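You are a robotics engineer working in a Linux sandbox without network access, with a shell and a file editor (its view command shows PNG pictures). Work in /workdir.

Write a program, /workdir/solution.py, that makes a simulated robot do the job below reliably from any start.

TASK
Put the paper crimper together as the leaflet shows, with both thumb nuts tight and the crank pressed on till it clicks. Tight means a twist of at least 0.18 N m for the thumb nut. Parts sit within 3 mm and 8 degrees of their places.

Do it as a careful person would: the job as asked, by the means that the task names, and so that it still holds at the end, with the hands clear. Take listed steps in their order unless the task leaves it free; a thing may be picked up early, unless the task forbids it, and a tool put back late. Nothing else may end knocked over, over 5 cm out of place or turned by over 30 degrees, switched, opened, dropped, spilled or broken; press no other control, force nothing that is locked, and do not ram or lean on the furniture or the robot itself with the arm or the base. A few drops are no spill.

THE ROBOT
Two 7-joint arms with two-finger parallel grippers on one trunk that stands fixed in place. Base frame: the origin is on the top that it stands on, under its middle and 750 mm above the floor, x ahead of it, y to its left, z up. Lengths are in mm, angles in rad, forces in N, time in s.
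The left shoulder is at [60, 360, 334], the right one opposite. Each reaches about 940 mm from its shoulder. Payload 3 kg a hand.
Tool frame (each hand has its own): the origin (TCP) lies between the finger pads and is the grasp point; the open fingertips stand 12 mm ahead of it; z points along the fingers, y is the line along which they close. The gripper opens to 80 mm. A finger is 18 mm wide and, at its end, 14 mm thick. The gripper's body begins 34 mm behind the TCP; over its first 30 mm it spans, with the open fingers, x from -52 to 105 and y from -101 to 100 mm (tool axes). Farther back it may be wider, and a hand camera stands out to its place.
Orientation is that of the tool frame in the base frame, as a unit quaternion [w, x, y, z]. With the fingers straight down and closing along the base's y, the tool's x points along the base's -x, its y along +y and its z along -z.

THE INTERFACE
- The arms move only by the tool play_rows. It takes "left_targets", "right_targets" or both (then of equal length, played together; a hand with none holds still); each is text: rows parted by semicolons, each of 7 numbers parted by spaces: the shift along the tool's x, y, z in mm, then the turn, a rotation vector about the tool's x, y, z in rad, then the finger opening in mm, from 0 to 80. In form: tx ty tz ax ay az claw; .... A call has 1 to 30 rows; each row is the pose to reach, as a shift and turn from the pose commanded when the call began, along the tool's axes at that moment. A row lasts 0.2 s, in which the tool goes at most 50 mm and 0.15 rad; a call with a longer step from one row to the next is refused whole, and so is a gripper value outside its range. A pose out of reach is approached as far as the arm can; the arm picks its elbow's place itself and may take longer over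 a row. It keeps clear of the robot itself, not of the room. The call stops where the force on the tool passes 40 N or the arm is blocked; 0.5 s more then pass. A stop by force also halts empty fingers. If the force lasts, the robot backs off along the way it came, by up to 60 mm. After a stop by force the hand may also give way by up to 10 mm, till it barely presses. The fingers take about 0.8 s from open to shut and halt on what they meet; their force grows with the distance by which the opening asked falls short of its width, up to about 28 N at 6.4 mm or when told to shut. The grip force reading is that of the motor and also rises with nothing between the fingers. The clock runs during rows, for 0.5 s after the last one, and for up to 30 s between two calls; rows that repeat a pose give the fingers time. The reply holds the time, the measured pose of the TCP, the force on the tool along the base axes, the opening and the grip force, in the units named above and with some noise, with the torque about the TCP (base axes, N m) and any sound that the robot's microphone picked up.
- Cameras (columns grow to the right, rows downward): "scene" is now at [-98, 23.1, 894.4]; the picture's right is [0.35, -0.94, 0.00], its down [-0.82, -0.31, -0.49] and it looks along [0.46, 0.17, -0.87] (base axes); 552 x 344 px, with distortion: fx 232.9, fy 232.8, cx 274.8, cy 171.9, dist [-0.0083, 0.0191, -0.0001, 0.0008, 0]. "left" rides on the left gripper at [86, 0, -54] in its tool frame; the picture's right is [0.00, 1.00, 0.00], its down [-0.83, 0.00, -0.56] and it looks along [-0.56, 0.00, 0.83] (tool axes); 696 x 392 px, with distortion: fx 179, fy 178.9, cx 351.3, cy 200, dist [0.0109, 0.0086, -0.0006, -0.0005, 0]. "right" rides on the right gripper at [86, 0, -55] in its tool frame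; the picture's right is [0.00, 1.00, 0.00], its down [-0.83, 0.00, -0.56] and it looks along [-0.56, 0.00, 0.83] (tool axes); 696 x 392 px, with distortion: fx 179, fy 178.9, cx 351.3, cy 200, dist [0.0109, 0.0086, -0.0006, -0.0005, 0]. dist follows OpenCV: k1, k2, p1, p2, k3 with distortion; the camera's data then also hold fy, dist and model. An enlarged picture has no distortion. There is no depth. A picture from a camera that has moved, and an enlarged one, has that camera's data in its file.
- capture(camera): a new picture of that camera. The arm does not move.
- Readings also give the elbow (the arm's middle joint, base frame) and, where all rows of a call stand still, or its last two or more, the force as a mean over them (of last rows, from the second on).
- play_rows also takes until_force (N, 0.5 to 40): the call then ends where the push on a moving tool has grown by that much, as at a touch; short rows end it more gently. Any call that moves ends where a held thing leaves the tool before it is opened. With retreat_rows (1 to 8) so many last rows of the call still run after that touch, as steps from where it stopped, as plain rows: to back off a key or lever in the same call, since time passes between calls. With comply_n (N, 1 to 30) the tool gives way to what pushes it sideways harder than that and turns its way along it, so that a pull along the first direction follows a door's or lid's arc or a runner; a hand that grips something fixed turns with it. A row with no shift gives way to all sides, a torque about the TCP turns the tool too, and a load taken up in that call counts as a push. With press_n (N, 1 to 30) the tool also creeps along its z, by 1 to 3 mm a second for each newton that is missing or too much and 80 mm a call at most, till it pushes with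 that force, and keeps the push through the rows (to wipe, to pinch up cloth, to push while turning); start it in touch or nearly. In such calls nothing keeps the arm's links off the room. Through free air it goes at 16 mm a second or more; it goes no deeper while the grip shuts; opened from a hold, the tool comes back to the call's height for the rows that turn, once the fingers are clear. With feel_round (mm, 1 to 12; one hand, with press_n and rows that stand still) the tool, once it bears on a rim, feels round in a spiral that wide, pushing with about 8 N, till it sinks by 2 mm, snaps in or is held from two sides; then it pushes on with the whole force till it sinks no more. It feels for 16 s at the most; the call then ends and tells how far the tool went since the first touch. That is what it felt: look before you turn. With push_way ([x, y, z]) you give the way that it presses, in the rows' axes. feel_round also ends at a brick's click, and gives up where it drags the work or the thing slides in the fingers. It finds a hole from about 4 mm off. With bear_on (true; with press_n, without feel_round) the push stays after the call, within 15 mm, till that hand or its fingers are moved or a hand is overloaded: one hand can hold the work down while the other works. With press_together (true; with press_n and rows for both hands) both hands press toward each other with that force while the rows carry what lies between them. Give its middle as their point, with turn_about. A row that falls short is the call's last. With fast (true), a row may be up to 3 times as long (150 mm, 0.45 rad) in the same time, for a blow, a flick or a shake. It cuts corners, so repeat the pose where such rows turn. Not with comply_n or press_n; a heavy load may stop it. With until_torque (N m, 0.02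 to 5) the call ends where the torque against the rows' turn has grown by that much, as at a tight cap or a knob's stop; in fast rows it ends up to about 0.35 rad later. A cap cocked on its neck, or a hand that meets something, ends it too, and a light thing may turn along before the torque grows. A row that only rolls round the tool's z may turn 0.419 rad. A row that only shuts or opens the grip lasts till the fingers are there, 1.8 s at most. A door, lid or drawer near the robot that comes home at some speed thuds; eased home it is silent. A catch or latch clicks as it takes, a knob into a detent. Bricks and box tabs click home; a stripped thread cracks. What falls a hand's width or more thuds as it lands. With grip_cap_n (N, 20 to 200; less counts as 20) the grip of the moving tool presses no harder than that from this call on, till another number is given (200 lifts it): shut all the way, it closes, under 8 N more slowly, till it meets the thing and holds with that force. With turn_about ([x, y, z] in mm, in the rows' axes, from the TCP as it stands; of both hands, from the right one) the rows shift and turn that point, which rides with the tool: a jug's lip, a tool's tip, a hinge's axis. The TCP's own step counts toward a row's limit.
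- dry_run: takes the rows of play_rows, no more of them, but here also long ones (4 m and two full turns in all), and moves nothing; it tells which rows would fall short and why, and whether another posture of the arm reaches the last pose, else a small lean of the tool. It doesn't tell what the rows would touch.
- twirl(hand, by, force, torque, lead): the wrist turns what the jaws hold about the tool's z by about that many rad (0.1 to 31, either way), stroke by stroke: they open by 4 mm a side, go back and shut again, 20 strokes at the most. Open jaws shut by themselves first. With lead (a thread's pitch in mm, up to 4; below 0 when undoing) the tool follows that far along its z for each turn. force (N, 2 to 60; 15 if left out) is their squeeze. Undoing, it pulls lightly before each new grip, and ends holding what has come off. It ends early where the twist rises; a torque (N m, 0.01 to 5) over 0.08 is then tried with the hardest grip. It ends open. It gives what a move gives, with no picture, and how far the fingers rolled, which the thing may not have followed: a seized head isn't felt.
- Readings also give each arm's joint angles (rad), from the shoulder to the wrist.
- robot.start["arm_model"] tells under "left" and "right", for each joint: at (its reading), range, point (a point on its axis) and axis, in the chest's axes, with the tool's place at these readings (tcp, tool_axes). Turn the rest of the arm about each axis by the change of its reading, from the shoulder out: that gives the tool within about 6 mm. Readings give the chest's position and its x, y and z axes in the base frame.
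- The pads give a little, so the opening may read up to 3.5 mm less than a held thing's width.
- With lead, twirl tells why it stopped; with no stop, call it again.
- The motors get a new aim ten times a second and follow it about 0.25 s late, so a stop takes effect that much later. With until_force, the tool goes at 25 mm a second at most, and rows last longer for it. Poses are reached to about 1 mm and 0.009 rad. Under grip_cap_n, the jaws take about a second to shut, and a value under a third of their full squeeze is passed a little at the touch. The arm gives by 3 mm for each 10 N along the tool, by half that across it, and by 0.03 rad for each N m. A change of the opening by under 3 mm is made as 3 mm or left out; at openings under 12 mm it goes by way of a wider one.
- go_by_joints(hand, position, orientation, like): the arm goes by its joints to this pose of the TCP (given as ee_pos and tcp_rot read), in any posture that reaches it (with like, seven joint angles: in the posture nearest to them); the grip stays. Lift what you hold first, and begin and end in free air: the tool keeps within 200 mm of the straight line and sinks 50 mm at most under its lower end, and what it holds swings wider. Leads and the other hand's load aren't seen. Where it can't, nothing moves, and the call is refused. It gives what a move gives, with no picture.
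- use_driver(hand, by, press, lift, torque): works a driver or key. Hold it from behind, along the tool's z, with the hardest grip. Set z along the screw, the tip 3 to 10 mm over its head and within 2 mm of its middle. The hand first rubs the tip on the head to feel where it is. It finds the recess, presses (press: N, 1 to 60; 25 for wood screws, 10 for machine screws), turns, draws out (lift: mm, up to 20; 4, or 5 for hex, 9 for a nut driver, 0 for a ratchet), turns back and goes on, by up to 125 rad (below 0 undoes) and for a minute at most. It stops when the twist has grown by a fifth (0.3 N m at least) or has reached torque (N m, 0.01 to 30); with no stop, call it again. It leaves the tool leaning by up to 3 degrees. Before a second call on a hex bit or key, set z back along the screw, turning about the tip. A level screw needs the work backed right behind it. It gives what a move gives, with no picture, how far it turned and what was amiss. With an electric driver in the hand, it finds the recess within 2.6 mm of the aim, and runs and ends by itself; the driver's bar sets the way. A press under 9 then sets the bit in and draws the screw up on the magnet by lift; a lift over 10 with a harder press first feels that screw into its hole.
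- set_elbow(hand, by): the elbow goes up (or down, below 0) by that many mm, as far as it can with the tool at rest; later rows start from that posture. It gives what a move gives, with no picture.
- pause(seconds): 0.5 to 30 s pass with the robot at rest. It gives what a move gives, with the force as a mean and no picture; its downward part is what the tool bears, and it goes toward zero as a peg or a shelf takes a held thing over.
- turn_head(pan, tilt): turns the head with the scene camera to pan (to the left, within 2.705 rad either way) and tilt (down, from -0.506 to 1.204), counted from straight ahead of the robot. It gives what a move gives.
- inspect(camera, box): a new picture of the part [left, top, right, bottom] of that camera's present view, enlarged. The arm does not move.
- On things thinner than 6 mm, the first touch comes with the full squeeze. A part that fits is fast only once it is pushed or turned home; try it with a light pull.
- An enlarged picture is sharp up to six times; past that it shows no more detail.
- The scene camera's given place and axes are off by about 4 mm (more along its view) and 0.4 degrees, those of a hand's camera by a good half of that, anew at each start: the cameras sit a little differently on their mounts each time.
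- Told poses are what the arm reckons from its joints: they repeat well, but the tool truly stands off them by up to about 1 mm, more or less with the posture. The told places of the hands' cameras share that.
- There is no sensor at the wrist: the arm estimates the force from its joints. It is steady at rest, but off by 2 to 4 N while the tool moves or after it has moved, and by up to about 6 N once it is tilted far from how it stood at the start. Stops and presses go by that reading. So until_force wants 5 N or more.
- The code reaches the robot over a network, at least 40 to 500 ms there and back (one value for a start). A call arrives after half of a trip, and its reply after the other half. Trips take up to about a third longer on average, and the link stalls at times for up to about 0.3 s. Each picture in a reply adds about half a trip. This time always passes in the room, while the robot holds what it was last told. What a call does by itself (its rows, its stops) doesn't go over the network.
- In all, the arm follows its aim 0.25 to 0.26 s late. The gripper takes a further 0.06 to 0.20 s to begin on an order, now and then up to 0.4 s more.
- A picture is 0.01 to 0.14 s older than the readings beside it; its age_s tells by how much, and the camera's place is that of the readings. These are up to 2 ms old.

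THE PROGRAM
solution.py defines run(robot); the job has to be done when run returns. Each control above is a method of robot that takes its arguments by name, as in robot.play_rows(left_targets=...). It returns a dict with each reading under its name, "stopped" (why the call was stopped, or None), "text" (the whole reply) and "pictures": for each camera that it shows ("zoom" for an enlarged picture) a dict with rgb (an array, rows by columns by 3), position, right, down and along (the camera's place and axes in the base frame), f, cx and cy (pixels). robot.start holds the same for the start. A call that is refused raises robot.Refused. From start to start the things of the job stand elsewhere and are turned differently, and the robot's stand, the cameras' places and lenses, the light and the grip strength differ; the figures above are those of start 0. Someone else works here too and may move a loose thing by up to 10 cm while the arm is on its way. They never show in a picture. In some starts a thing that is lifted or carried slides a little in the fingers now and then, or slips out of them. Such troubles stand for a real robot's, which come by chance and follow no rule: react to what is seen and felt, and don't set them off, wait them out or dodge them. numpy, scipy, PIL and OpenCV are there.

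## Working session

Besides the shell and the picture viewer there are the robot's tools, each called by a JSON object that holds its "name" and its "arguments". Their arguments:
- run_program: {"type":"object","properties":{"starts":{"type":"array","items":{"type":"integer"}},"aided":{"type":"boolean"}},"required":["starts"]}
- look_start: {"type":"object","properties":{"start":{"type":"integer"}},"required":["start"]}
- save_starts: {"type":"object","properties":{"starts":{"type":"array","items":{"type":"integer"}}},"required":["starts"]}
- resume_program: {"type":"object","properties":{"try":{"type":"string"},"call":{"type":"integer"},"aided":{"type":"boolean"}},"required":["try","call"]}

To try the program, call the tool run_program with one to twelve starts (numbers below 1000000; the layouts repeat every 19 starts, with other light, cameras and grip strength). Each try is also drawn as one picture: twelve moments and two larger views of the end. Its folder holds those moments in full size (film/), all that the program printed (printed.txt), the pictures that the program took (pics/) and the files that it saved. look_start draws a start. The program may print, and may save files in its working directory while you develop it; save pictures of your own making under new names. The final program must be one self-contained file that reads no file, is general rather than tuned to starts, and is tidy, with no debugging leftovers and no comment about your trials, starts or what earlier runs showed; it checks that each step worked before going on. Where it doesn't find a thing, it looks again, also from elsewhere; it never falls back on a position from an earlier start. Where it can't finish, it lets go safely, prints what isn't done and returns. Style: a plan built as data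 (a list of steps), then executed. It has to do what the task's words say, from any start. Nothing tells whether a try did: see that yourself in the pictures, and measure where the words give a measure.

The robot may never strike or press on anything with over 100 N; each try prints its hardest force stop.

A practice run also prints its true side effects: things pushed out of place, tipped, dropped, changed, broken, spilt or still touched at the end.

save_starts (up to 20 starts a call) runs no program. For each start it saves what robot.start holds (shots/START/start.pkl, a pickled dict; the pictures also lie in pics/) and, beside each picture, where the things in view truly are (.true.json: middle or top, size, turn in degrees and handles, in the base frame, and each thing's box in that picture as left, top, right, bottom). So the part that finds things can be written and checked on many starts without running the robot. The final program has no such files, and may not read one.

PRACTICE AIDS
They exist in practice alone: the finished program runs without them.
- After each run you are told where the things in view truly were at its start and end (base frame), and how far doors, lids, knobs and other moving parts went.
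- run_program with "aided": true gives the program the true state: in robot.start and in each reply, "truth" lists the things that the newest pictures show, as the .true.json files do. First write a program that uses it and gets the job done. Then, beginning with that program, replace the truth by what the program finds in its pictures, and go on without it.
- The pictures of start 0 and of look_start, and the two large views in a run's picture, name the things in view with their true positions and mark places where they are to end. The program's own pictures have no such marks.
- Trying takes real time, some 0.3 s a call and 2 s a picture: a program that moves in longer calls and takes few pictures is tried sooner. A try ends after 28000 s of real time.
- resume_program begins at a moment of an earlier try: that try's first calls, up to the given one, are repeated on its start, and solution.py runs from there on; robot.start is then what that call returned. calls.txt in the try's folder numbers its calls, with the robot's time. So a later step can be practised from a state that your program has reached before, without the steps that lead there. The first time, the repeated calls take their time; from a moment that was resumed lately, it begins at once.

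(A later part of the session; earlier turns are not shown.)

```bash
cd /workdir && ls -la . src dev runs | head -120 && wc -l src/*.py
```

```text
.:
total 128
drwxr-xr-x  9 agent agent  4096 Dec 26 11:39 .
drwxr-xr-x 22 root  root   4096 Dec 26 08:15 ..
drwxr-xr-x  2 agent agent  4096 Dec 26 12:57 __pycache__
drwxr-xr-x  2 agent agent  4096 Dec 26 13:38 dev
drwxr-xr-x  2 agent agent  4096 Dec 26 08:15 pics
drwxr-xr-x 63 agent agent  4096 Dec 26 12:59 runs
drwxr-xr-x 21 agent agent  4096 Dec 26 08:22 shots
-rw-r--r--  1 agent agent 92018 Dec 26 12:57 solution.py
drwxr-xr-x  2 agent agent  4096 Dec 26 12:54 src
drwxr-xr-x  3 agent agent  4096 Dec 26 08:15 start0

dev:
total 84160
drwxr-xr-x 2 agent agent     4096 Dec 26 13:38 .
drwxr-xr-x 9 agent agent     4096 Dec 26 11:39 ..
-rw-r--r-- 1 agent agent  2562814 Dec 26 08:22 all0.png
-rw-r--r-- 1 agent agent  2812567 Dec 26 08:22 all1.png
-rw-r--r-- 1 agent agent      230 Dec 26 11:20 all8.sh
-rwxr-xr-x 1 agent agent      392 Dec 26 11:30 build.sh
-rw-r--r-- 1 agent agent      308 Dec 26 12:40 calls.sh
-rw-r--r-- 1 agent agent      573 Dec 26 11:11 env.py
-rw-r--r-- 1 agent agent     3712 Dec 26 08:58 exp1.py
-rw-r--r-- 1 agent agent     1179 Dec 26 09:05 exp2.py
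-rw-r--r-- 1 agent agent     5732 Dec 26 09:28 exp3.py
-rw-r--r-- 1 agent agent      794 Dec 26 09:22 exp4.py
-rw-r--r-- 1 agent agent     1590 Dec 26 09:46 exp5.py
-rw-r--r-- 1 agent agent     1690 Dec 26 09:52 exp6.py
-rw-r--r-- 1 agent agent     2016 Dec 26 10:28 exp7.py
-rw-r--r-- 1 agent agent     5950 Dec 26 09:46 exp_lib.py
-rw-r--r-- 1 agent agent      850 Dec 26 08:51 eyes.pkl
-rw-r--r-- 1 agent agent     1729 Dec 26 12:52 fake.py
-rw-r--r-- 1 agent agent   589890 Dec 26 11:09 found.pkl
-rw-r--r-- 1 agent agent     2270 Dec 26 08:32 kin.py
-rw-r--r-- 1 agent agent      351 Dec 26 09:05 lay.py
-rw-r--r-- 1 agent agent     2566 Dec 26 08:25 lib0.py
-rw-r--r-- 1 agent agent     5036 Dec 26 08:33 lib1.py
-rw-r--r-- 1 agent agent  1073800 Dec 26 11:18 m1.png
-rw-r--r-- 1 agent agent  2033526 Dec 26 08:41 m2.png
-rw-r--r-- 1 agent agent     2660 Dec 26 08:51 measure.py
-rw-r--r-- 1 agent agent     3010 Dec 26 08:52 measure2.py
-rw-r--r-- 1 agent agent      854 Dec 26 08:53 measure3.py
-rw-r--r-- 1 agent agent      739 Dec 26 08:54 measure4.py
-rw-r--r-- 1 agent agent     1645 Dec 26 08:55 measure5.py
-rw-r--r-- 1 agent agent     1136 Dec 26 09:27 mkdata.py
-rw-r--r-- 1 agent agent      538 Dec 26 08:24 mont.py
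-rw-r--r-- 1 agent agent      718 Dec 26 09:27 mosaic.py
-rw-r--r-- 1 agent agent   401813 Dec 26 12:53 out.jpg
-rw-r--r-- 1 agent agent      633 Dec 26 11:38 replay.py
-rw-r--r-- 1 agent agent      454 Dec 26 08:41 show.py
-rw-r--r-- 1 agent agent 76450856 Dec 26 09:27 survey.pkl
-rw-r--r-- 1 agent agent     1123 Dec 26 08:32 t1.py
-rw-r--r-- 1 agent agent      584 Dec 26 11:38 t10.py
-rw-r--r-- 1 agent agent      547 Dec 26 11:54 t11.py
-rw-r--r-- 1 agent agent      656 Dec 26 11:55 t12.py
-rw-r--r-- 1 agent agent     1630 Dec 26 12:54 t13.py
-rw-r--r-- 1 agent agent     1188 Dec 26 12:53 t14.py
-rw-r--r-- 1 agent agent      741 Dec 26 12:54 t15.py
-rw-r--r-- 1 agent agent      848 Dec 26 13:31 t16.py
-rw-r--r-- 1 agent agent      673 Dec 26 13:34 t17.py
-rw-r--r-- 1 agent agent     1897 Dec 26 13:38 t18.py
-rw-r--r-- 1 agent agent      575 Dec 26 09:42 t2.py
-rw-r--r-- 1 agent agent     1321 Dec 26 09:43 t3.py
-rw-r--r-- 1 agent agent     1701 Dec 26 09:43 t4.py
-rw-r--r-- 1 agent agent     1846 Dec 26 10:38 t5.py
-rw-r--r-- 1 agent agent     1419 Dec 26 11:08 t6.py
-rw-r--r-- 1 agent agent      479 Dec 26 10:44 t7.py
-rw-r--r-- 1 agent agent     2342 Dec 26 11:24 t8.py
-rw-r--r-- 1 agent agent     1629 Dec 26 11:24 t9.py
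-rwxr-xr-x 1 agent agent      290 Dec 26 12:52 tr.sh
-rw-r--r-- 1 agent agent     8337 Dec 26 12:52 trace.py
-rw-r--r-- 1 agent agent     4110 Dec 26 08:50 vis0.py

runs:
total 268
drwxr-xr-x 63 agent agent  4096 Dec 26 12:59 .
drwxr-xr-x  9 agent agent  4096 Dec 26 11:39 ..
drwxr-xr-x  4 agent agent  4096 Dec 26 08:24 002_start1
drwxr-xr-x  4 agent agent  4096 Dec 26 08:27 003_start1
drwxr-xr-x  4 agent agent  4096 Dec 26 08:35 004_start1
drwxr-xr-x  4 agent agent  4096 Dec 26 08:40 005_start2
drwxr-xr-x  4 agent agent  4096 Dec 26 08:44 006_start2
drwxr-xr-x  4 agent agent  4096 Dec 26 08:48 007_start16
drwxr-xr-x  4 agent agent  4096 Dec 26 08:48 007_start8
drwxr-xr-x  4 agent agent  4096 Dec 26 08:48 007_start9
drwxr-xr-x  4 agent agent  4096 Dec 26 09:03 008_start7
drwxr-xr-x  4 agent agent  4096 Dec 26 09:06 009_start7
drwxr-xr-x  4 agent agent  4096 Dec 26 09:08 010_start7
drwxr-xr-x  4 agent agent  4096 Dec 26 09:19 011_start7
drwxr-xr-x  4 agent agent  4096 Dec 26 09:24 012_start0
drwxr-xr-x  4 agent agent  4096 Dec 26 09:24 012_start1
drwxr-xr-x  4 agent agent  4096 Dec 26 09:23 012_start2
drwxr-xr-x  4 agent agent  4096 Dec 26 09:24 012_start3
drwxr-xr-x  4 agent agent  4096 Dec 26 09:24 012_start4
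drwxr-xr-x  4 agent agent  4096 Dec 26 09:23 012_start5
drwxr-xr-x  4 agent agent  4096 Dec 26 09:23 012_start6
drwxr-xr-x  4 agent agent  4096 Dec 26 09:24 012_start7
drwxr-xr-x  4 agent agent  4096 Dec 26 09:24 012_start8
drwxr-xr-x  4 agent agent  4096 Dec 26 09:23 012_start9
drwxr-xr-x  4 agent agent  4096 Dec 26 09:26 013_start10
drwxr-xr-x  4 agent agent  4096 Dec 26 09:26 013_start11
drwxr-xr-x  4 agent agent  4096 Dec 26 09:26 013_start12
drwxr-xr-x  4 agent agent  4096 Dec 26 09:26 013_start13
drwxr-xr-x  4 agent agent  4096 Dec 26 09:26 013_start14
drwxr-xr-x  4 agent agent  4096 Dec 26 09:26 013_start15
drwxr-xr-x  4 agent agent  4096 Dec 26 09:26 013_start17
drwxr-xr-x  4 agent agent  4096 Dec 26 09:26 013_start18
drwxr-xr-x  4 agent agent  4096 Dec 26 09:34 014_start4
drwxr-xr-x  4 agent agent  4096 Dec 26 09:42 015_start4
drwxr-xr-x  4 agent agent  4096 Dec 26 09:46 016_start4
drwxr-xr-x  4 agent agent  4096 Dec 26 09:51 017_start4
drwxr-xr-x  4 agent agent  4096 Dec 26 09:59 018_start4
drwxr-xr-x  4 agent agent  4096 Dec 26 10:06 019_start4
drwxr-xr-x  4 agent agent  4096 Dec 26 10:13 020_start4
drwxr-xr-x  4 agent agent  4096 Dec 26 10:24 021_start4
drwxr-xr-x  4 agent agent  4096 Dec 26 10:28 022_start4
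drwxr-xr-x  4 agent agent  4096 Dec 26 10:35 023_start4
drwxr-xr-x  4 agent agent  4096 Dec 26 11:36 024_start0
   65 src/10_geometry.py
  231 src/20_shapes.py
  133 src/30_vision.py
  230 src/40_survey.py
  227 src/50_arm.py
  319 src/60_plan.py
  599 src/70_job.py
 1804 total
```

```bash
cd /workdir && cat src/10_geometry.py src/20_shapes.py
```

```text
"""Puts the paper crimper together with a two-armed robot.

The scene camera finds the parts by colour and outline; the hands' cameras then measure them
and the base from close by. Every grasp is chosen by reach and clearance, every insertion is
guarded by force, and every step is checked. PLAN, at the end, lists the steps.
"""
from collections import namedtuple
from functools import lru_cache
from itertools import product

import cv2
import numpy as np
from numpy.linalg import inv, norm
from scipy.spatial.distance import cdist
from scipy.spatial.transform import Rotation

UP = np.array([0.0, 0.0, 1.0])


# ---------------------------------------------------------------- poses (4 x 4, mm)

def pose(position=(0, 0, 0), rotation=np.eye(3)):
    T = np.eye(4)
    T[:3, :3], T[:3, 3] = rotation, position
    return T


def shift(x=0.0, y=0.0, z=0.0):
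    return pose((x, y, z))


def turn(axis, degrees):
    return pose(rotation=Rotation.from_euler(axis, degrees, degrees=True).as_matrix())


def twist(v):
    return pose(v[:3], Rotation.from_rotvec(v[3:]).as_matrix())


def untwist(T):
    return np.r_[T[:3, 3], Rotation.from_matrix(T[:3, :3]).as_rotvec()]


def carry(T, points):
    return np.asarray(points, float) @ T[:3, :3].T + T[:3, 3]


def heading(T):
    """Direction of the x axis seen from above, in degrees."""
    return np.degrees(np.arctan2(T[1, 0], T[0, 0]))


def lean(T):
    """Angle of the z axis from the vertical, in degrees."""
    return np.degrees(np.arccos(np.clip(T[2, 2], -1, 1)))


def wrap(angle, period=360.0):
    return (angle + period / 2) % period - period / 2


def downward(position, yaw, pitch=0.0):
    """Tool pose with the fingers down; a positive pitch raises the hand's camera."""
    return pose(position) @ turn('z', yaw) @ turn('y', 180 + pitch)


# ---------------------------------------------------------------- shapes of the things

def ring(x, y, z, radius, count=32):
    """Outline samples: rows of a point and the tangent there."""
    a = np.arange(count) * 2 * np.pi / count
    c, s, o = np.cos(a), np.sin(a), np.zeros(count)
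    return np.c_[x + radius * c, y + radius * s, z + o, -s, c, o]


def line(a, b, count, spare=0.08):
    a, b = np.array(a, float), np.array(b, float)
    along = np.linspace(spare, 1 - spare, count)[:, None]
    return np.c_[a + along * (b - a), np.tile((b - a) / norm(b - a), (count, 1))]


def polygon(corners, z, count, spare=0.08):
    return np.vstack([line([*a, z], [*b, z], count, spare)
                      for a, b in zip(corners, np.roll(corners, -1, 0))])


def rectangle(x0, x1, y0, y1, z, count):
    return polygon(np.array([[x0, y0], [x1, y0], [x1, y1], [x0, y1]]), z, count)


def span(a, b, pitch):
    return np.linspace(a, b, int(np.ceil(abs(b - a) / pitch)) + 1)


def hulls(rods=(), boxes=()):
    """Points that span each of the convex pieces."""
    pieces = [np.vstack([ring(x, y, z, radius, 16)[:, :3] for z in ends])
              for x, y, radius, *ends in rods]
    return pieces + [np.array(list(product(box[:2], box[2:4], box[4:]))) for box in boxes]


class Shape:
    """A rigid thing: its visible edges, and its bulk as upright rods and boxes.

    A rod is (x, y, radius, foot, top), a box (x0, x1, y0, y1, z0, z1).
    The sides of the rods in `smooth` show as straight edges.
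    """

    def __init__(self, edges, rods=(), boxes=(), smooth=()):
        self.edges = np.vstack(edges)
        self.rods, self.boxes, self.smooth = list(rods), list(boxes), list(smooth)
        self.hulls = hulls(self.rods, self.boxes)
        skin = [self.edges[:, :3]]
        for x, y, radius, foot, top in self.rods:
            skin += [ring(x, y, z, radius, int(radius * 1.5) + 4)[:, :3] for z in span(foot, top, 7)]
        for x0, x1, y0, y1, z0, z1 in self.boxes:
            count = int(max(x1 - x0, y1 - y0) / 6) + 2
            skin += [rectangle(x0, x1, y0, y1, z, count)[:, :3] for z in (z0, z1)]
            skin.append([(x, y, z1) for x in span(x0, x1, 13) for y in span(y0, y1, 13)])
        self.skin = np.vstack(skin)
        self.middle = (self.skin.min(0) + self.skin.max(0)) / 2
        self.radius = norm(self.skin - self.middle, axis=1).max()

    def outline(self, eye):
        rows = [self.edges]
        for x, y, radius, foot, top in self.smooth:
            bearing = np.arctan2(eye[1] - y, eye[0] - x)
            half = np.arccos(min(radius / np.hypot(eye[0] - x, eye[1] - y), 1))
            for a in (bearing - half, bearing + half):
                at = x + radius * np.cos(a), y + radius * np.sin(a)
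                rows.append(line([*at, foot], [*at, top], min(int((top - foot) / 2) + 2, 14)))
        return np.vstack(rows)

    def hides(self, eye, points, grow):
        """Which points lie behind the bulk, grown by so many mm, seen from the eye."""
        ray = points - eye
        ray[np.abs(ray) < 1e-9] = 1e-9
        hidden = np.zeros(len(points), bool)
        for x, y, radius, foot, top in self.rods:
            off = eye[:2] - (x, y)
            a, b = (ray[:, :2] ** 2).sum(1), ray[:, :2] @ off
            root = np.sqrt(np.maximum(b * b - a * (off @ off - (radius + grow) ** 2), 0))
            ends = (np.array([[foot - grow], [top + grow]]) - eye[2]) / ray[:, 2]
            enter = np.maximum((-b - root) / a, ends.min(0))
            leave = np.minimum((-b + root) / a, ends.max(0))
            hidden |= (enter < leave) & (enter < 1) & (leave > 0)
        for box in self.boxes:
            low = (np.array(box[0::2]) - grow - eye) / ray
            high = (np.array(box[1::2]) + grow - eye) / ray
            enter, leave = np.minimum(low, high).max(1), np.maximum(low, high).min(1)
            hidden |= (enter < leave) & (enter < 1) & (leave > 0)
        return hidden


TEETH = 14
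TOOTH = 360 / TEETH
PLATE_TOP, PIN_TOP, POST_TOP = 15.5, 35.0, 75.0
PIN_X, POST_X = 21.3, 65.0


def base_shape(straight_edges=True):
    """The x axis points from the white pin to the pink one."""
    edges, rods = [], []
    for side in (-1, 1):
        edges += [ring(side * PIN_X, 0, PLATE_TOP + 0.05, 16.75, 40),
                  ring(side * PIN_X, 0, PLATE_TOP + 0.6, 8, 20),
                  ring(side * PIN_X, 0, PIN_TOP, 3, 20), ring(side * POST_X, 0, POST_TOP, 3, 32)]
        rods += [(side * PIN_X, 0, 4, PLATE_TOP + 1, PIN_TOP - 1),
                 (side * POST_X, 0, 4, PLATE_TOP + 1, POST_TOP - 1)]
    if straight_edges:
        edges += [rectangle(-82.1, 82.1, -42.2, 42.2, PLATE_TOP - 0.1, 16),
                  rectangle(-82.4, 82.4, -42.4, 42.4, 0.6, 16)]
    plate = (-82.1, 82.1, -42.2, 42.2, 0.6, PLATE_TOP - 0.1)
    return Shape(edges, rods, [plate], rods if straight_edges else ())


def roller_shape(height):
    """A tooth points along x."""
    corners = np.array([(r * np.cos(a + w / r), r * np.sin(a + w / r))
                        for a in np.radians(TOOTH * np.arange(TEETH))
                        for r, w in ((17.4, -2.7), (24, -1.05), (24, 1.05), (17.4, 2.7))])
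    shaft = (0, 0, 4, 37, height - 1)
    edges = [polygon(corners, 36, 2, 0.3), polygon(corners, 0, 2, 0.3), ring(0, 0, height, 2.8, 16)]
    return Shape(edges, [(0, 0, 22.5, 0.5, 35), (0, 0, 17.4, 0, 36), shaft], smooth=[shaft])


def sleeve_shape():
    body = (0, 0, 9.15, 0.5, 38.5)
    edges = [ring(0, 0, 0.5, 9.15), ring(0, 0, 38.5, 9.15), ring(0, 0, 0.3, 4.5, 20),
             ring(0, 0, 38.7, 4.5, 20)]
    return Shape(edges, [body], smooth=[body])


def bridge_shape():
    edges = [rectangle(-77.8, 77.8, -13.9, 13.9, z, 14) for z in (0.1, 7.9)]
    edges += [ring(x, 0, z, 4.7, 20) for x in (-POST_X, -PIN_X, PIN_X, POST_X) for z in (0.1, 7.9)]
    return Shape(edges, boxes=[(-77.8, 77.8, -13.9, 13.9, 0.1, 7.9)])


def nut_shape():
    wheel, boss = (0, 0, 14.3, 5.2, 13.9), (0, 0, 8, 0.2, 5.2)
    edges = [ring(0, 0, 13.9, 14.3, 48), ring(0, 0, 5.2, 14.3, 48), ring(0, 0, 0.2, 8, 24),
             ring(0, 0, 13.9, 4.4, 20), ring(0, 0, 0.2, 4.4, 20)]
    return Shape(edges, [wheel, boss], smooth=[wheel])


def crank_shape():
    """The hub stands on the origin, the arm runs along x to the knob."""
    hub, knob = (0, 0, 9, 0.5, 25.3), (35.2, 0, 8, 32, 46)
    edges = [ring(0, 0, 0.3, 8.8), ring(0, 0, 14, 9), ring(0, 0, 25.7, 8.6),
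             ring(35.2, 0, 47.6, 7.1)]
    for z in (18.7, 25.2):
        edges += [line([10, y, z], [41.5, y, z], 10) for y in (-5.3, 5.3)]
        edges.append(line([41.9, -5, z], [41.9, 5, z], 3))
    return Shape(edges, [hub, knob, (35.2, 0, 5, 25.5, 32), (35.2, 0, 7.1, 46, 47.6)],
                 [(0, 41.9, -5.3, 5.3, 18.7, 25.2)], [hub, knob])


def board_shape(pegs, blocks):
    edges = [rectangle(-90, 90, -100, 100, 5.8, 24)]
    edges += [ring(x, y, top, radius, 12) for x, y, radius, _, top in pegs]
    edges += [rectangle(*block[:4], block[5], 2) for block in blocks]
    return Shape(edges, pegs, [(-90, 90, -100, 100, 0, 5.8)] + blocks, pegs)


def leaflet_shape():
    """The sheet, with y running up from the middle of its foot."""
    return Shape([rectangle(-210, 210, 0, 297, 0, 60)], boxes=[(-210, 210, 0, 297, -4, 0)])


PAD_BACK, PAD_TIP, PAD_HALF = -5.0, 13.5, 9.0


@lru_cache(maxsize=None)
def finger_shape(opening):
    """The fingers and the gripper's body in the tool frame; the edges are those of the pads."""
    edges, boxes = [], [(-22, 22, -101, 101, -100, -34)]
    for side in (-1, 1):
        inner, outer = side * (opening / 2 + 1.5), side * (opening / 2 + 9.75)
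        edges += [line([x, inner, z], [x, outer, z], 8, 0.15)
                  for x, z in ((8.85, PAD_BACK), (-8.85, PAD_BACK), (8.7, PAD_BACK + 15.5))]
        edges.append(line([8.85, outer, PAD_BACK], [8.7, outer, PAD_BACK + 15.5], 12))
        for near, far, z0, z1 in ((0, 14, PAD_BACK, PAD_TIP), (8, 21, -16, PAD_BACK),
                                  (14, 28, -34, -14)):
            ys = sorted(side * (opening / 2 + y) for y in (near, far))
            boxes.append((-8.7, 8.7, *ys, z0, z1))
    return Shape(edges, boxes=boxes)


@lru_cache(maxsize=None)
def hand_shape(opening):
    """The fingers and the body, with the plug on one side of it and the camera on the other."""
    fingers = finger_shape(opening)
    return Shape([fingers.edges], boxes=fingers.boxes + [(-52, -20, -20, 20, -100, -48),
                                                         (20, 106, -35, 35, -100, -42)])


BASE_CIRCLES = base_shape(straight_edges=False)
TIP = Shape([ring(0, 0, 0, 2.9)], [(0, 0, 4, -10, -1)], smooth=[(0, 0, 4, -10, -1)])
SHAPES = {
    'base': base_shape(),
    'idler roller': roller_shape(48.2),
    'drive roller': roller_shape(63.2),
    'sleeve': sleeve_shape(),
    'bridge': bridge_shape(),
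    'thumb nut': nut_shape(),
    'crank': crank_shape(),
    'leaflet': leaflet_shape(),
    'roller board': board_shape(
        [(x, -50.5, 3.4, 6, 21) for x in (-48, 48)],
        [(x - 4, x + 4, y, y + 7, 6, 22) for x in (-40, 40) for y in (23, 60)]),
    'fittings board': board_shape(
        [(-50, -70, 3.2, 6, 22), (35, -70, 3.2, 6, 22), (-50, -3, 2.9, 6, 15),
         (35, -3, 2.9, 6, 15), (-35, 65, 3, 6, 18)], [(-5, 3, 59, 71, 6, 24)]),
}


class Assembly:
    """The shape of the base with the parts on it. Loose and toothed parts only hide the others."""

    def __init__(self, parts):
        base = SHAPES['base']
        self.middle, self.radius, self.skin = base.middle, base.radius, base.skin
        self.members = [(base, np.eye(4))] + [(part.shape, part.seat) for part in parts]
        self.showing = self.members[:1] + [
            (part.shape, part.seat) for part in parts
            if part.placed and part.kind in ('sleeve', 'bridge', 'thumb nut')]

    def outline(self, eye):
        outlines = [(shape.outline(carry(inv(T), eye)), T) for shape, T in self.showing]
        return np.vstack([np.c_[carry(T, rows[:, :3]), rows[:, 3:] @ T[:3, :3].T]
                          for rows, T in outlines])

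    def hides(self, eye, points, grow):
        return np.any([shape.hides(carry(inv(T), eye), carry(inv(T), points), grow)
                       for shape, T in self.members], 0)
```

```bash
cd /workdir && cat src/60_plan.py
```

```text
# ---------------------------------------------------------------- choosing ways for the arms

Way = namedtuple('Way', 'cost index goal posture')
NO_WAY = Way(np.inf, None, None, None)
FLOOR_GAP = 1.0


def balls(points, radius):
    return np.c_[points, np.broadcast_to(radius, len(points))]


def limb_balls(chain, postures):
    """Balls that fill the arm from the elbow to the hand, for each posture."""
    tools, joints, _ = chain.forward(postures)
    elbow, wrist = joints[:, 3], joints[:, 4]
    stem = [tools[:, :3, 3] - back * tools[:, :3, 2] for back in (140, 190, 240)]
    centres = [elbow + (wrist - elbow) * share for share in (0, 0.25, 0.5, 0.75, 1)] + stem
    radii = np.tile([70, 62, 58, 55, 62, 50, 50, 50], (len(postures), 1))
    return np.dstack([np.stack(centres, 1), radii])


def thing_balls(thing):
    if thing.kind in SLABS:
        return balls(thing.skin[thing.shape.skin[:, 2] > SLABS[thing.kind][2] + 1], 0)
    if thing.kind != 'leaflet':
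        return balls(thing.skin, 0)
    # What stands behind the leaflet's line is not surveyed, so that line is kept as a wall.
    wall = [(x, 56, z) for x in span(-620, 620, 22) for z in span(0, 200, 22) if abs(x) > 210]
    return np.vstack([balls(thing.skin, 3), balls(carry(upright(thing.pose), wall), 10)])


class Room:
    """What an arm has to keep clear of: the things, the robot's columns and the parked arm."""

    def __init__(self, arm, other, things, shunned):
        self.arm, self.things, self.shunned = arm, things, shunned
        foot = arm.chain.points[0] * [1, 1, 0]
        self.own_column = balls([foot + z * UP for z in span(0, 334, 25)], 96)
        self.balls = np.vstack([
            balls([(0, 0, z) for z in span(0, 850, 30)], 65), self.own_column * [1, -1, 1, 1],
            balls([other.chain.points[0] * [1, 1, 0] + z * UP for z in span(320, 620, 50)], 106),
            limb_balls(other.chain, PARKED[None])[0] + [0, 0, 0, 30],
            *map(thing_balls, things)])

    def floor_gap(self, points):
        low = points[points[:, 2] < points[:, 2].min() + PLATE_TOP]
        return (low[:, 2] - floor_height(self.things, low, grow=1.5)).min()

    def bulk_gap(self, shape, T):
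        """The least distance from a shape's boxes and rods to anything but the floor."""
        every = np.vstack([self.balls, self.own_column])
        near = every[norm(every[:, :3] - carry(T, shape.middle), axis=1) - every[:, 3]
                     < shape.radius + 20]
        local, gap = carry(inv(T), near[:, :3]), 20.0
        beyond = [np.maximum(box[0::2] - local, local - box[1::2]) for box in shape.boxes]
        beyond += [np.c_[norm(local[:, :2] - (x, y), axis=1) - radius,
                         np.maximum(foot - local[:, 2], local[:, 2] - top)]
                   for x, y, radius, foot, top in shape.rods]
        for out in beyond:
            distance = norm(np.maximum(out, 0), axis=1) + np.minimum(out.max(1), 0) - near[:, 3]
            gap = distance.min(initial=gap)
        return gap

    def hand_gap(self, T, opening):
        hand = hand_shape(round(opening))
        if self.floor_gap(carry(T, hand.skin)) < FLOOR_GAP - 0.1:
            return -1.0
        return self.bulk_gap(hand, T)

    def load_gap(self, T):
        if not self.arm.load:
            return 20.0
        shape, place = self.arm.load.shape, T @ self.arm.hold
        return min(self.bulk_gap(shape, place), self.floor_gap(carry(place, shape.skin)))

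    def limb_gap(self, posture):
        limb = limb_balls(self.arm.chain, posture[None])[0]
        gaps = cdist(limb[:, :3], self.balls[:, :3]) - limb[:, 3:] - self.balls[:, 3]
        return min(gaps.min(), (limb[:, 2] - limb[:, 3]).min())

    def gaps_along(self, postures, opening):
        """The clearances while the joints turn steadily from posture to posture."""
        steps = np.vstack([np.linspace(a, b, int(np.abs(b - a).max() / 0.08) + 2)
                           for a, b in zip(postures, postures[1:])])
        for T, posture in zip(self.arm.chain.forward(steps)[0], steps):
            yield min(self.hand_gap(T, opening), self.load_gap(T), self.limb_gap(posture))

    def route(self, start, end, opening):
        """The postures to pass on the shortest clear route from one to another, or None."""
        between = np.linspace(start, end, 6)
        lifted = self.arm.chain.forward(between)[0]
        lifted[:, :3, 3] = np.clip(lifted[:, :3, 3] + 60 * UP, [250, -500, 220], [300, 500, 420])
        stops = np.array([(up, folded(q[0], q[6]))
                          for q, up in zip(between, self.arm.chain.solve(lifted, between, 14)[0])])
        early, late = np.vstack(stops[:3]), np.vstack(stops[3:])
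        routes = [[], *([q] for q in (*early, *late)), *product(early, late)]
        routes.sort(key=lambda vias: np.abs(np.diff([start, *vias, end], axis=0)).max(1).sum()
                    + 0.4 * len(vias))
        at_ends = min(min(self.gaps_along([q, q], opening)) for q in (start, end))
        for need in (min(15, at_ends - 1), min(5, at_ends - 3)):
            for vias in routes:
                if all(gap >= need for gap in self.gaps_along([start, *vias, end], opening)):
                    return vias
        return None

    def postures(self, paths, seeds):
        """For each path and seed: the postures along the path and their room to the joints' ends."""
        chain, count = self.arm.chain, len(seeds)
        q, postures, rooms = np.tile(seeds, (len(paths), 1)), [], []
        for goals in np.repeat(paths, count, 0).swapaxes(0, 1):
            q, room = chain.solve(goals, q, 14 if postures else 36)
            postures.append(q)
            rooms.append(room)
        return (np.stack(postures, 1).reshape(len(paths), count, -1, 7),
                np.min(rooms, 0).reshape(len(paths), count))

    def best(self, paths, opening, costs=0.0, seeds=None):
        """The easiest of the paths. Each lists tool poses, from the innermost to where it is entered."""
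        paths = np.array(paths)
        gaps = np.array([self.path_gap(path, opening) for path in paths])
        costs = costs + 0.25 * np.maximum(8 - gaps, 0) + [self.shuns(path[-1]) for path in paths]
        kept = np.flatnonzero(gaps > 0.7)
        if not len(kept):
            return NO_WAY
        if seeds is None:
            out = paths[kept[0], 0, :3, 3] - self.arm.chain.points[0]
            swing = np.arctan2(out[1], out[0]) * self.arm.chain.axes[0, 2]
            seeds = [[swing, 0, 0, 2.2, twisted, 1, roll]
                     for twisted in (0, -1.5, 1.5) for roll in (-2.6, -0.8, 1)]
        postures, rooms = self.postures(paths[kept], seeds)
        entry = postures[:, :, -1]
        costs = (costs[kept, None] + 2.5 * np.maximum(1 - rooms, 0)
                 + np.abs(entry) @ [0, 0, 0.2, 0, 0.1, 0, 0]
                 + 0.04 * np.abs(entry - self.arm.posture).max(2))
        costs[rooms < 0.15] = np.inf
        best = NO_WAY
        for at in zip(*np.unravel_index(costs.argsort(None), costs.shape)):
            if costs[at] >= best.cost:
                break
            gap = min(map(self.limb_gap, postures[at]))
            cost = costs[at] + 0.05 * max(25 - gap, 0)
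            if gap > 3 and cost < best.cost:
                best = Way(cost, kept[at[0]], paths[kept[at[0]], -1], entry[at])
        return best

    def path_gap(self, path, opening):
        gap = self.load_gap(path[-1])
        for T in path:
            gap = gap if gap <= 0 else min(gap, self.hand_gap(T, opening))
        return gap

    def shuns(self, goal):
        """How much a goal is like one that the arm has failed to reach."""
        misses = [inv(T) @ goal for side, T in self.shunned if side == self.arm.side]
        return sum(5 if norm(untwist(miss)[3:]) < 0.35 else 1.5 for miss in misses
                   if norm(carry(miss, [0, 0, -200]) + [0, 0, 200]) < 35)

    def over_floor(self, T, opening, most):
        """The tool pose, raised a little if its fingers would touch the floor."""
        lack = FLOOR_GAP - self.floor_gap(carry(T, hand_shape(round(opening)).skin))
        return shift(z=np.clip(lack, 0, most)) @ T


# ---------------------------------------------------------------- how the parts are held and seated

Grip = namedtuple('Grip', 'tool width cost cant spare', defaults=(0, 3.5))
Grip.__doc__ = """The tool's pose in the part's frame, and the part's width between the fingers.

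With a `cant` the hand comes leaning toward one finger, and the part rights itself between the pads.
The grip still holds when the floor keeps the fingers `spare` mm higher.
"""
Part = namedtuple('Part', 'turns spins grips tilts contact guided seat home phase')
Part.__doc__ = """How a kind of part is handled; the heights are those of its foot over the table.

`turns` leave it looking the same, and it may go on turned by any of `spins`. It can be put down on
the table at any of the `tilts`. Coming down on the base, it may first touch at `contact`, can be
let go from `guided` on, and is at rest at `seat`; it counts as placed under `home`. Its x axis
then points `phase` degrees from the base's.
"""


def spins(step):
    return [turn('z', angle) for angle in np.arange(0, 359, step)]


def either_way_up(turns, height):
    return turns + [shift(z=height) @ turn('x', 180) @ T for T in turns]


def grip(point, width, pitch=0, depth=0.0, azimuth=0.0, cant=0, cost=0.0):
    """The tool aims at a point of the part, and its TCP stops `depth` short of it."""
    return Grip(downward(point, azimuth, pitch) @ shift(z=-depth), width,
                cost + (abs(pitch) / 25) ** 0.5 + abs(cant) / 10, cant)


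def floor_depth(slant, radius):
    """How short the TCP must stop of a lying cylinder's axis for the fingers to clear the floor."""
    slant = np.radians(slant)
    return max(PAD_TIP + PAD_HALF * np.tan(slant) - (radius - FLOOR_GAP - 0.3) / np.cos(slant), 0)


def side_grip(point, radius, pitch, azimuth=0.0, cost=0.0):
    """Across a cylinder that lies on its side."""
    return grip(point, 2 * radius, pitch, floor_depth(90 - abs(pitch), radius), azimuth, cost=cost)


def flat_grips(point, width, radius, ups, closings):
    """On two flat faces of a part that lies with one of `ups` up: good for moving it elsewhere."""
    return [Grip(pose(point) @ up @ downward((0, 0, 0), closing, slant)
                 @ shift(z=-floor_depth(abs(slant), radius)), width, 1.5 + abs(slant) / 40, spare=7.5)
            for up, closing, slant in product(ups, closings, (0, 25, -15))]


def crank_grips(pitch, azimuth):
    """On the knob and on the hub of a crank that lies flat; one finger just clears its arm."""
    slant = np.radians(90 - abs(pitch))
    knob = 28 + (PAD_TIP - floor_depth(90 - abs(pitch), 8)) * np.sin(slant) + PAD_HALF * np.cos(slant)
    hub = 17.7 - 5.3 * np.tan(slant) - PAD_HALF / np.cos(slant)
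    return [side_grip((35.2, 0, knob), 8, pitch, azimuth),
            side_grip((0, 0, hub), 9, pitch, azimuth, cost=0.3)]


def upside_down_grip(height, width, slant):
    """With the pads' lowest corners on a part that lies on its head, to turn it onto its rim."""
    tool = downward((0, 0, height - FLOOR_GAP), 0, 180 + slant)
    return Grip(tool @ shift(x=np.sign(slant) * PAD_HALF, z=-PAD_TIP), width, 3)


SIDE_PITCHES = (65, 78, 90, -45, -60, -75)
BETWEEN_TEETH = 90 + TOOTH / 2
FLAT = [turn('x', 90), turn('x', -90)]
ROLLER_GRIPS = ([grip((0, 0, 33), 46, p, min(1 + abs(p) / 5, 6), BETWEEN_TEETH, cant)
                 for p in (0, 18, -18, 27, -27, -36) for cant in (0, 10, -10)]
                + [side_grip((0, 0, 22), 23, p, BETWEEN_TEETH) for p in (*SIDE_PITCHES, 120, -110)])
SLEEVE_GRIPS = ([grip((0, 0, 33 - abs(p) / 8), 18, p) for p in (0, 25, -25)]
                + [side_grip((0, 0, 27), 9, p) for p in SIDE_PITCHES]
                + flat_grips((0, 0, 19.5), 39, 9, [turn('y', 90)], [90]))
BRIDGE_GRIPS = [grip((0, 0, 4), 28, p, 10.5, cant=cant) for p in (0, 15, -15) for cant in (0, 10, -10)]
NUT_GRIPS = ([grip((0, 0, 9.5), 27, p, 7.5) for p in (0, 18, -18, 35, -35, *SIDE_PITCHES)]
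             + [upside_down_grip(14, 27, slant) for slant in (-28, 52)])
CRANK_GRIPS = ([grip((0, 0, 24), 18, azimuth=a) for a in (0, 180)]
               + [held_by for p in SIDE_PITCHES for a in (90, -90) for held_by in crank_grips(p, a)]
               + flat_grips((0, 0, 13), 26, 9, FLAT, (0, 180))
               + flat_grips((35.2, 0, 33.2), 29.5, 8, FLAT, (0, 180))
               + flat_grips((16.5, 0, 22), 51, 8, FLAT, (90, -90)))

ROLLER = Part(spins(TOOTH), spins(TOOTH), ROLLER_GRIPS, (0, 90, -90), 35, 27, 16.1, 18.3, 0)
PARTS = {
    'idler roller': ROLLER,
    'drive roller': ROLLER._replace(contact=52.1, phase=TOOTH / 2),
    'sleeve': Part(either_way_up(spins(15), 39), spins(15), SLEEVE_GRIPS, (0,),
                   75, 60, 15.5, 17.7, 0),
    'bridge': Part(either_way_up(spins(180), 8), spins(180), BRIDGE_GRIPS, (0,),
                   79.3, 60, 54.5, 56.5, 0),
    'thumb nut': Part(spins(15), spins(15), NUT_GRIPS, (0, 98, -98), 75, 72, 70.7, 72.5, 0),
    'crank': Part(spins(360), spins(TOOTH), CRANK_GRIPS, (), 79.3, 75.5, 65.3, 77, TOOTH / 2),
}
FINGER_PLAY = 7
CARRY_HEIGHT = 100


def way_to_pick(room, thing, held_by):
    """The way to take a thing with a grip, the tool's pose at the grasp, and the thing's."""
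    opening = held_by.width + FINGER_PLAY
    places = [thing.pose @ T for T in PARTS[thing.kind].turns]
    places = [T for T in places if (T @ held_by.tool)[2, 2] < -0.5 and abs((T @ held_by.tool)[2, 1]) < 0.3]
    grasps = [room.over_floor(T @ held_by.tool @ turn('x', held_by.cant), opening, held_by.spare)
              for T in places]
    paths = [[T, shift(z=35) @ T, shift(z=CARRY_HEIGHT) @ T, T @ shift(z=-35), T @ shift(z=-95)]
             for T in grasps]
    raised = [(G - T @ held_by.tool)[2, 3] for G, T in zip(grasps, places)]
    way = room.best(paths, opening, 0.15 * np.array(raised)) if paths else NO_WAY
    return (way, None, None) if way is NO_WAY else (way, grasps[way.index], places[way.index])


def way_to_seat(room, kind, hold, width, seats):
    """The way to lower a held part onto one of its seats, and the part's pose when it is let go."""
    part, opening, tool = PARTS[kind], width + FINGER_PLAY, inv(hold)
    most, best = part.guided - part.seat, (NO_WAY, None)
    for least in span(0, most, 15) if most > 15 else [0]:
        if best[0].cost < 0.04 * least + 0.5:
            break
        drops = [next((drop for drop in span(least, most, 3)
                       if room.hand_gap(shift(z=drop) @ seat @ tool, opening) > 1.5), most)
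                 for seat in seats]
        releases = [shift(z=drop) @ seat for drop, seat in zip(drops, seats)]
        paths = [[T @ tool, T @ tool @ shift(z=-25),
                  *(shift(z=share * (CARRY_HEIGHT - T[2, 3])) @ T @ tool for share in (0.5, 1))]
                 for T in releases]
        way = room.best(paths, opening, 0.04 * np.array(drops))
        if way.cost < best[0].cost:
            best = way, releases[way.index]
    return best


def resting_places(room, thing, attitudes):
    """Poses of a thing on the freest spots, for each attitude turned every way."""
    spots = np.array([(x, y, 0) for x in span(170, 350, 15) for y in span(-260, 260, 15)])
    spots[:, 2] = floor_height(room.things, spots, -thing.shape.radius - 5)
    spots = spots[(spots[:, 2] == floor_height(room.things, spots, thing.shape.radius + 5))
                  & (spots[:, 2] < PLATE_TOP)]
    freedom = (cdist(spots, room.balls[:, :3]) - room.balls[:, 3]).min(1)
    for _ in range(4):
        spot = spots[freedom.argmax()]
        freedom[norm(spots - spot, axis=1) < 60] = -1
        for R in (spin @ pose(rotation=T[:3, :3]) for T in attitudes for spin in spins(45)):
            foot = np.r_[carry(R, thing.shape.middle)[:2], carry(R, thing.shape.skin)[:, 2].min() - 0.5]
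            if room.bulk_gap(thing.shape, pose(spot - foot) @ R) > 5:
                yield pose(spot - foot) @ R


def way_to_look(room, point, rolls, height=100):
    """The way to hover over a point with room for the rolls, in degrees, of the hand."""
    pitches = np.repeat([0, 20, -20], 12)
    hovers = [downward(point, 30 * k, pitch) @ shift(z=-height) for k, pitch in enumerate(pitches)]
    paths = [[T @ turn('z', roll) for roll in (*rolls[::-1], 0)] for T in hovers]
    return room.best(paths, 70, np.abs(pitches) / 20)
```

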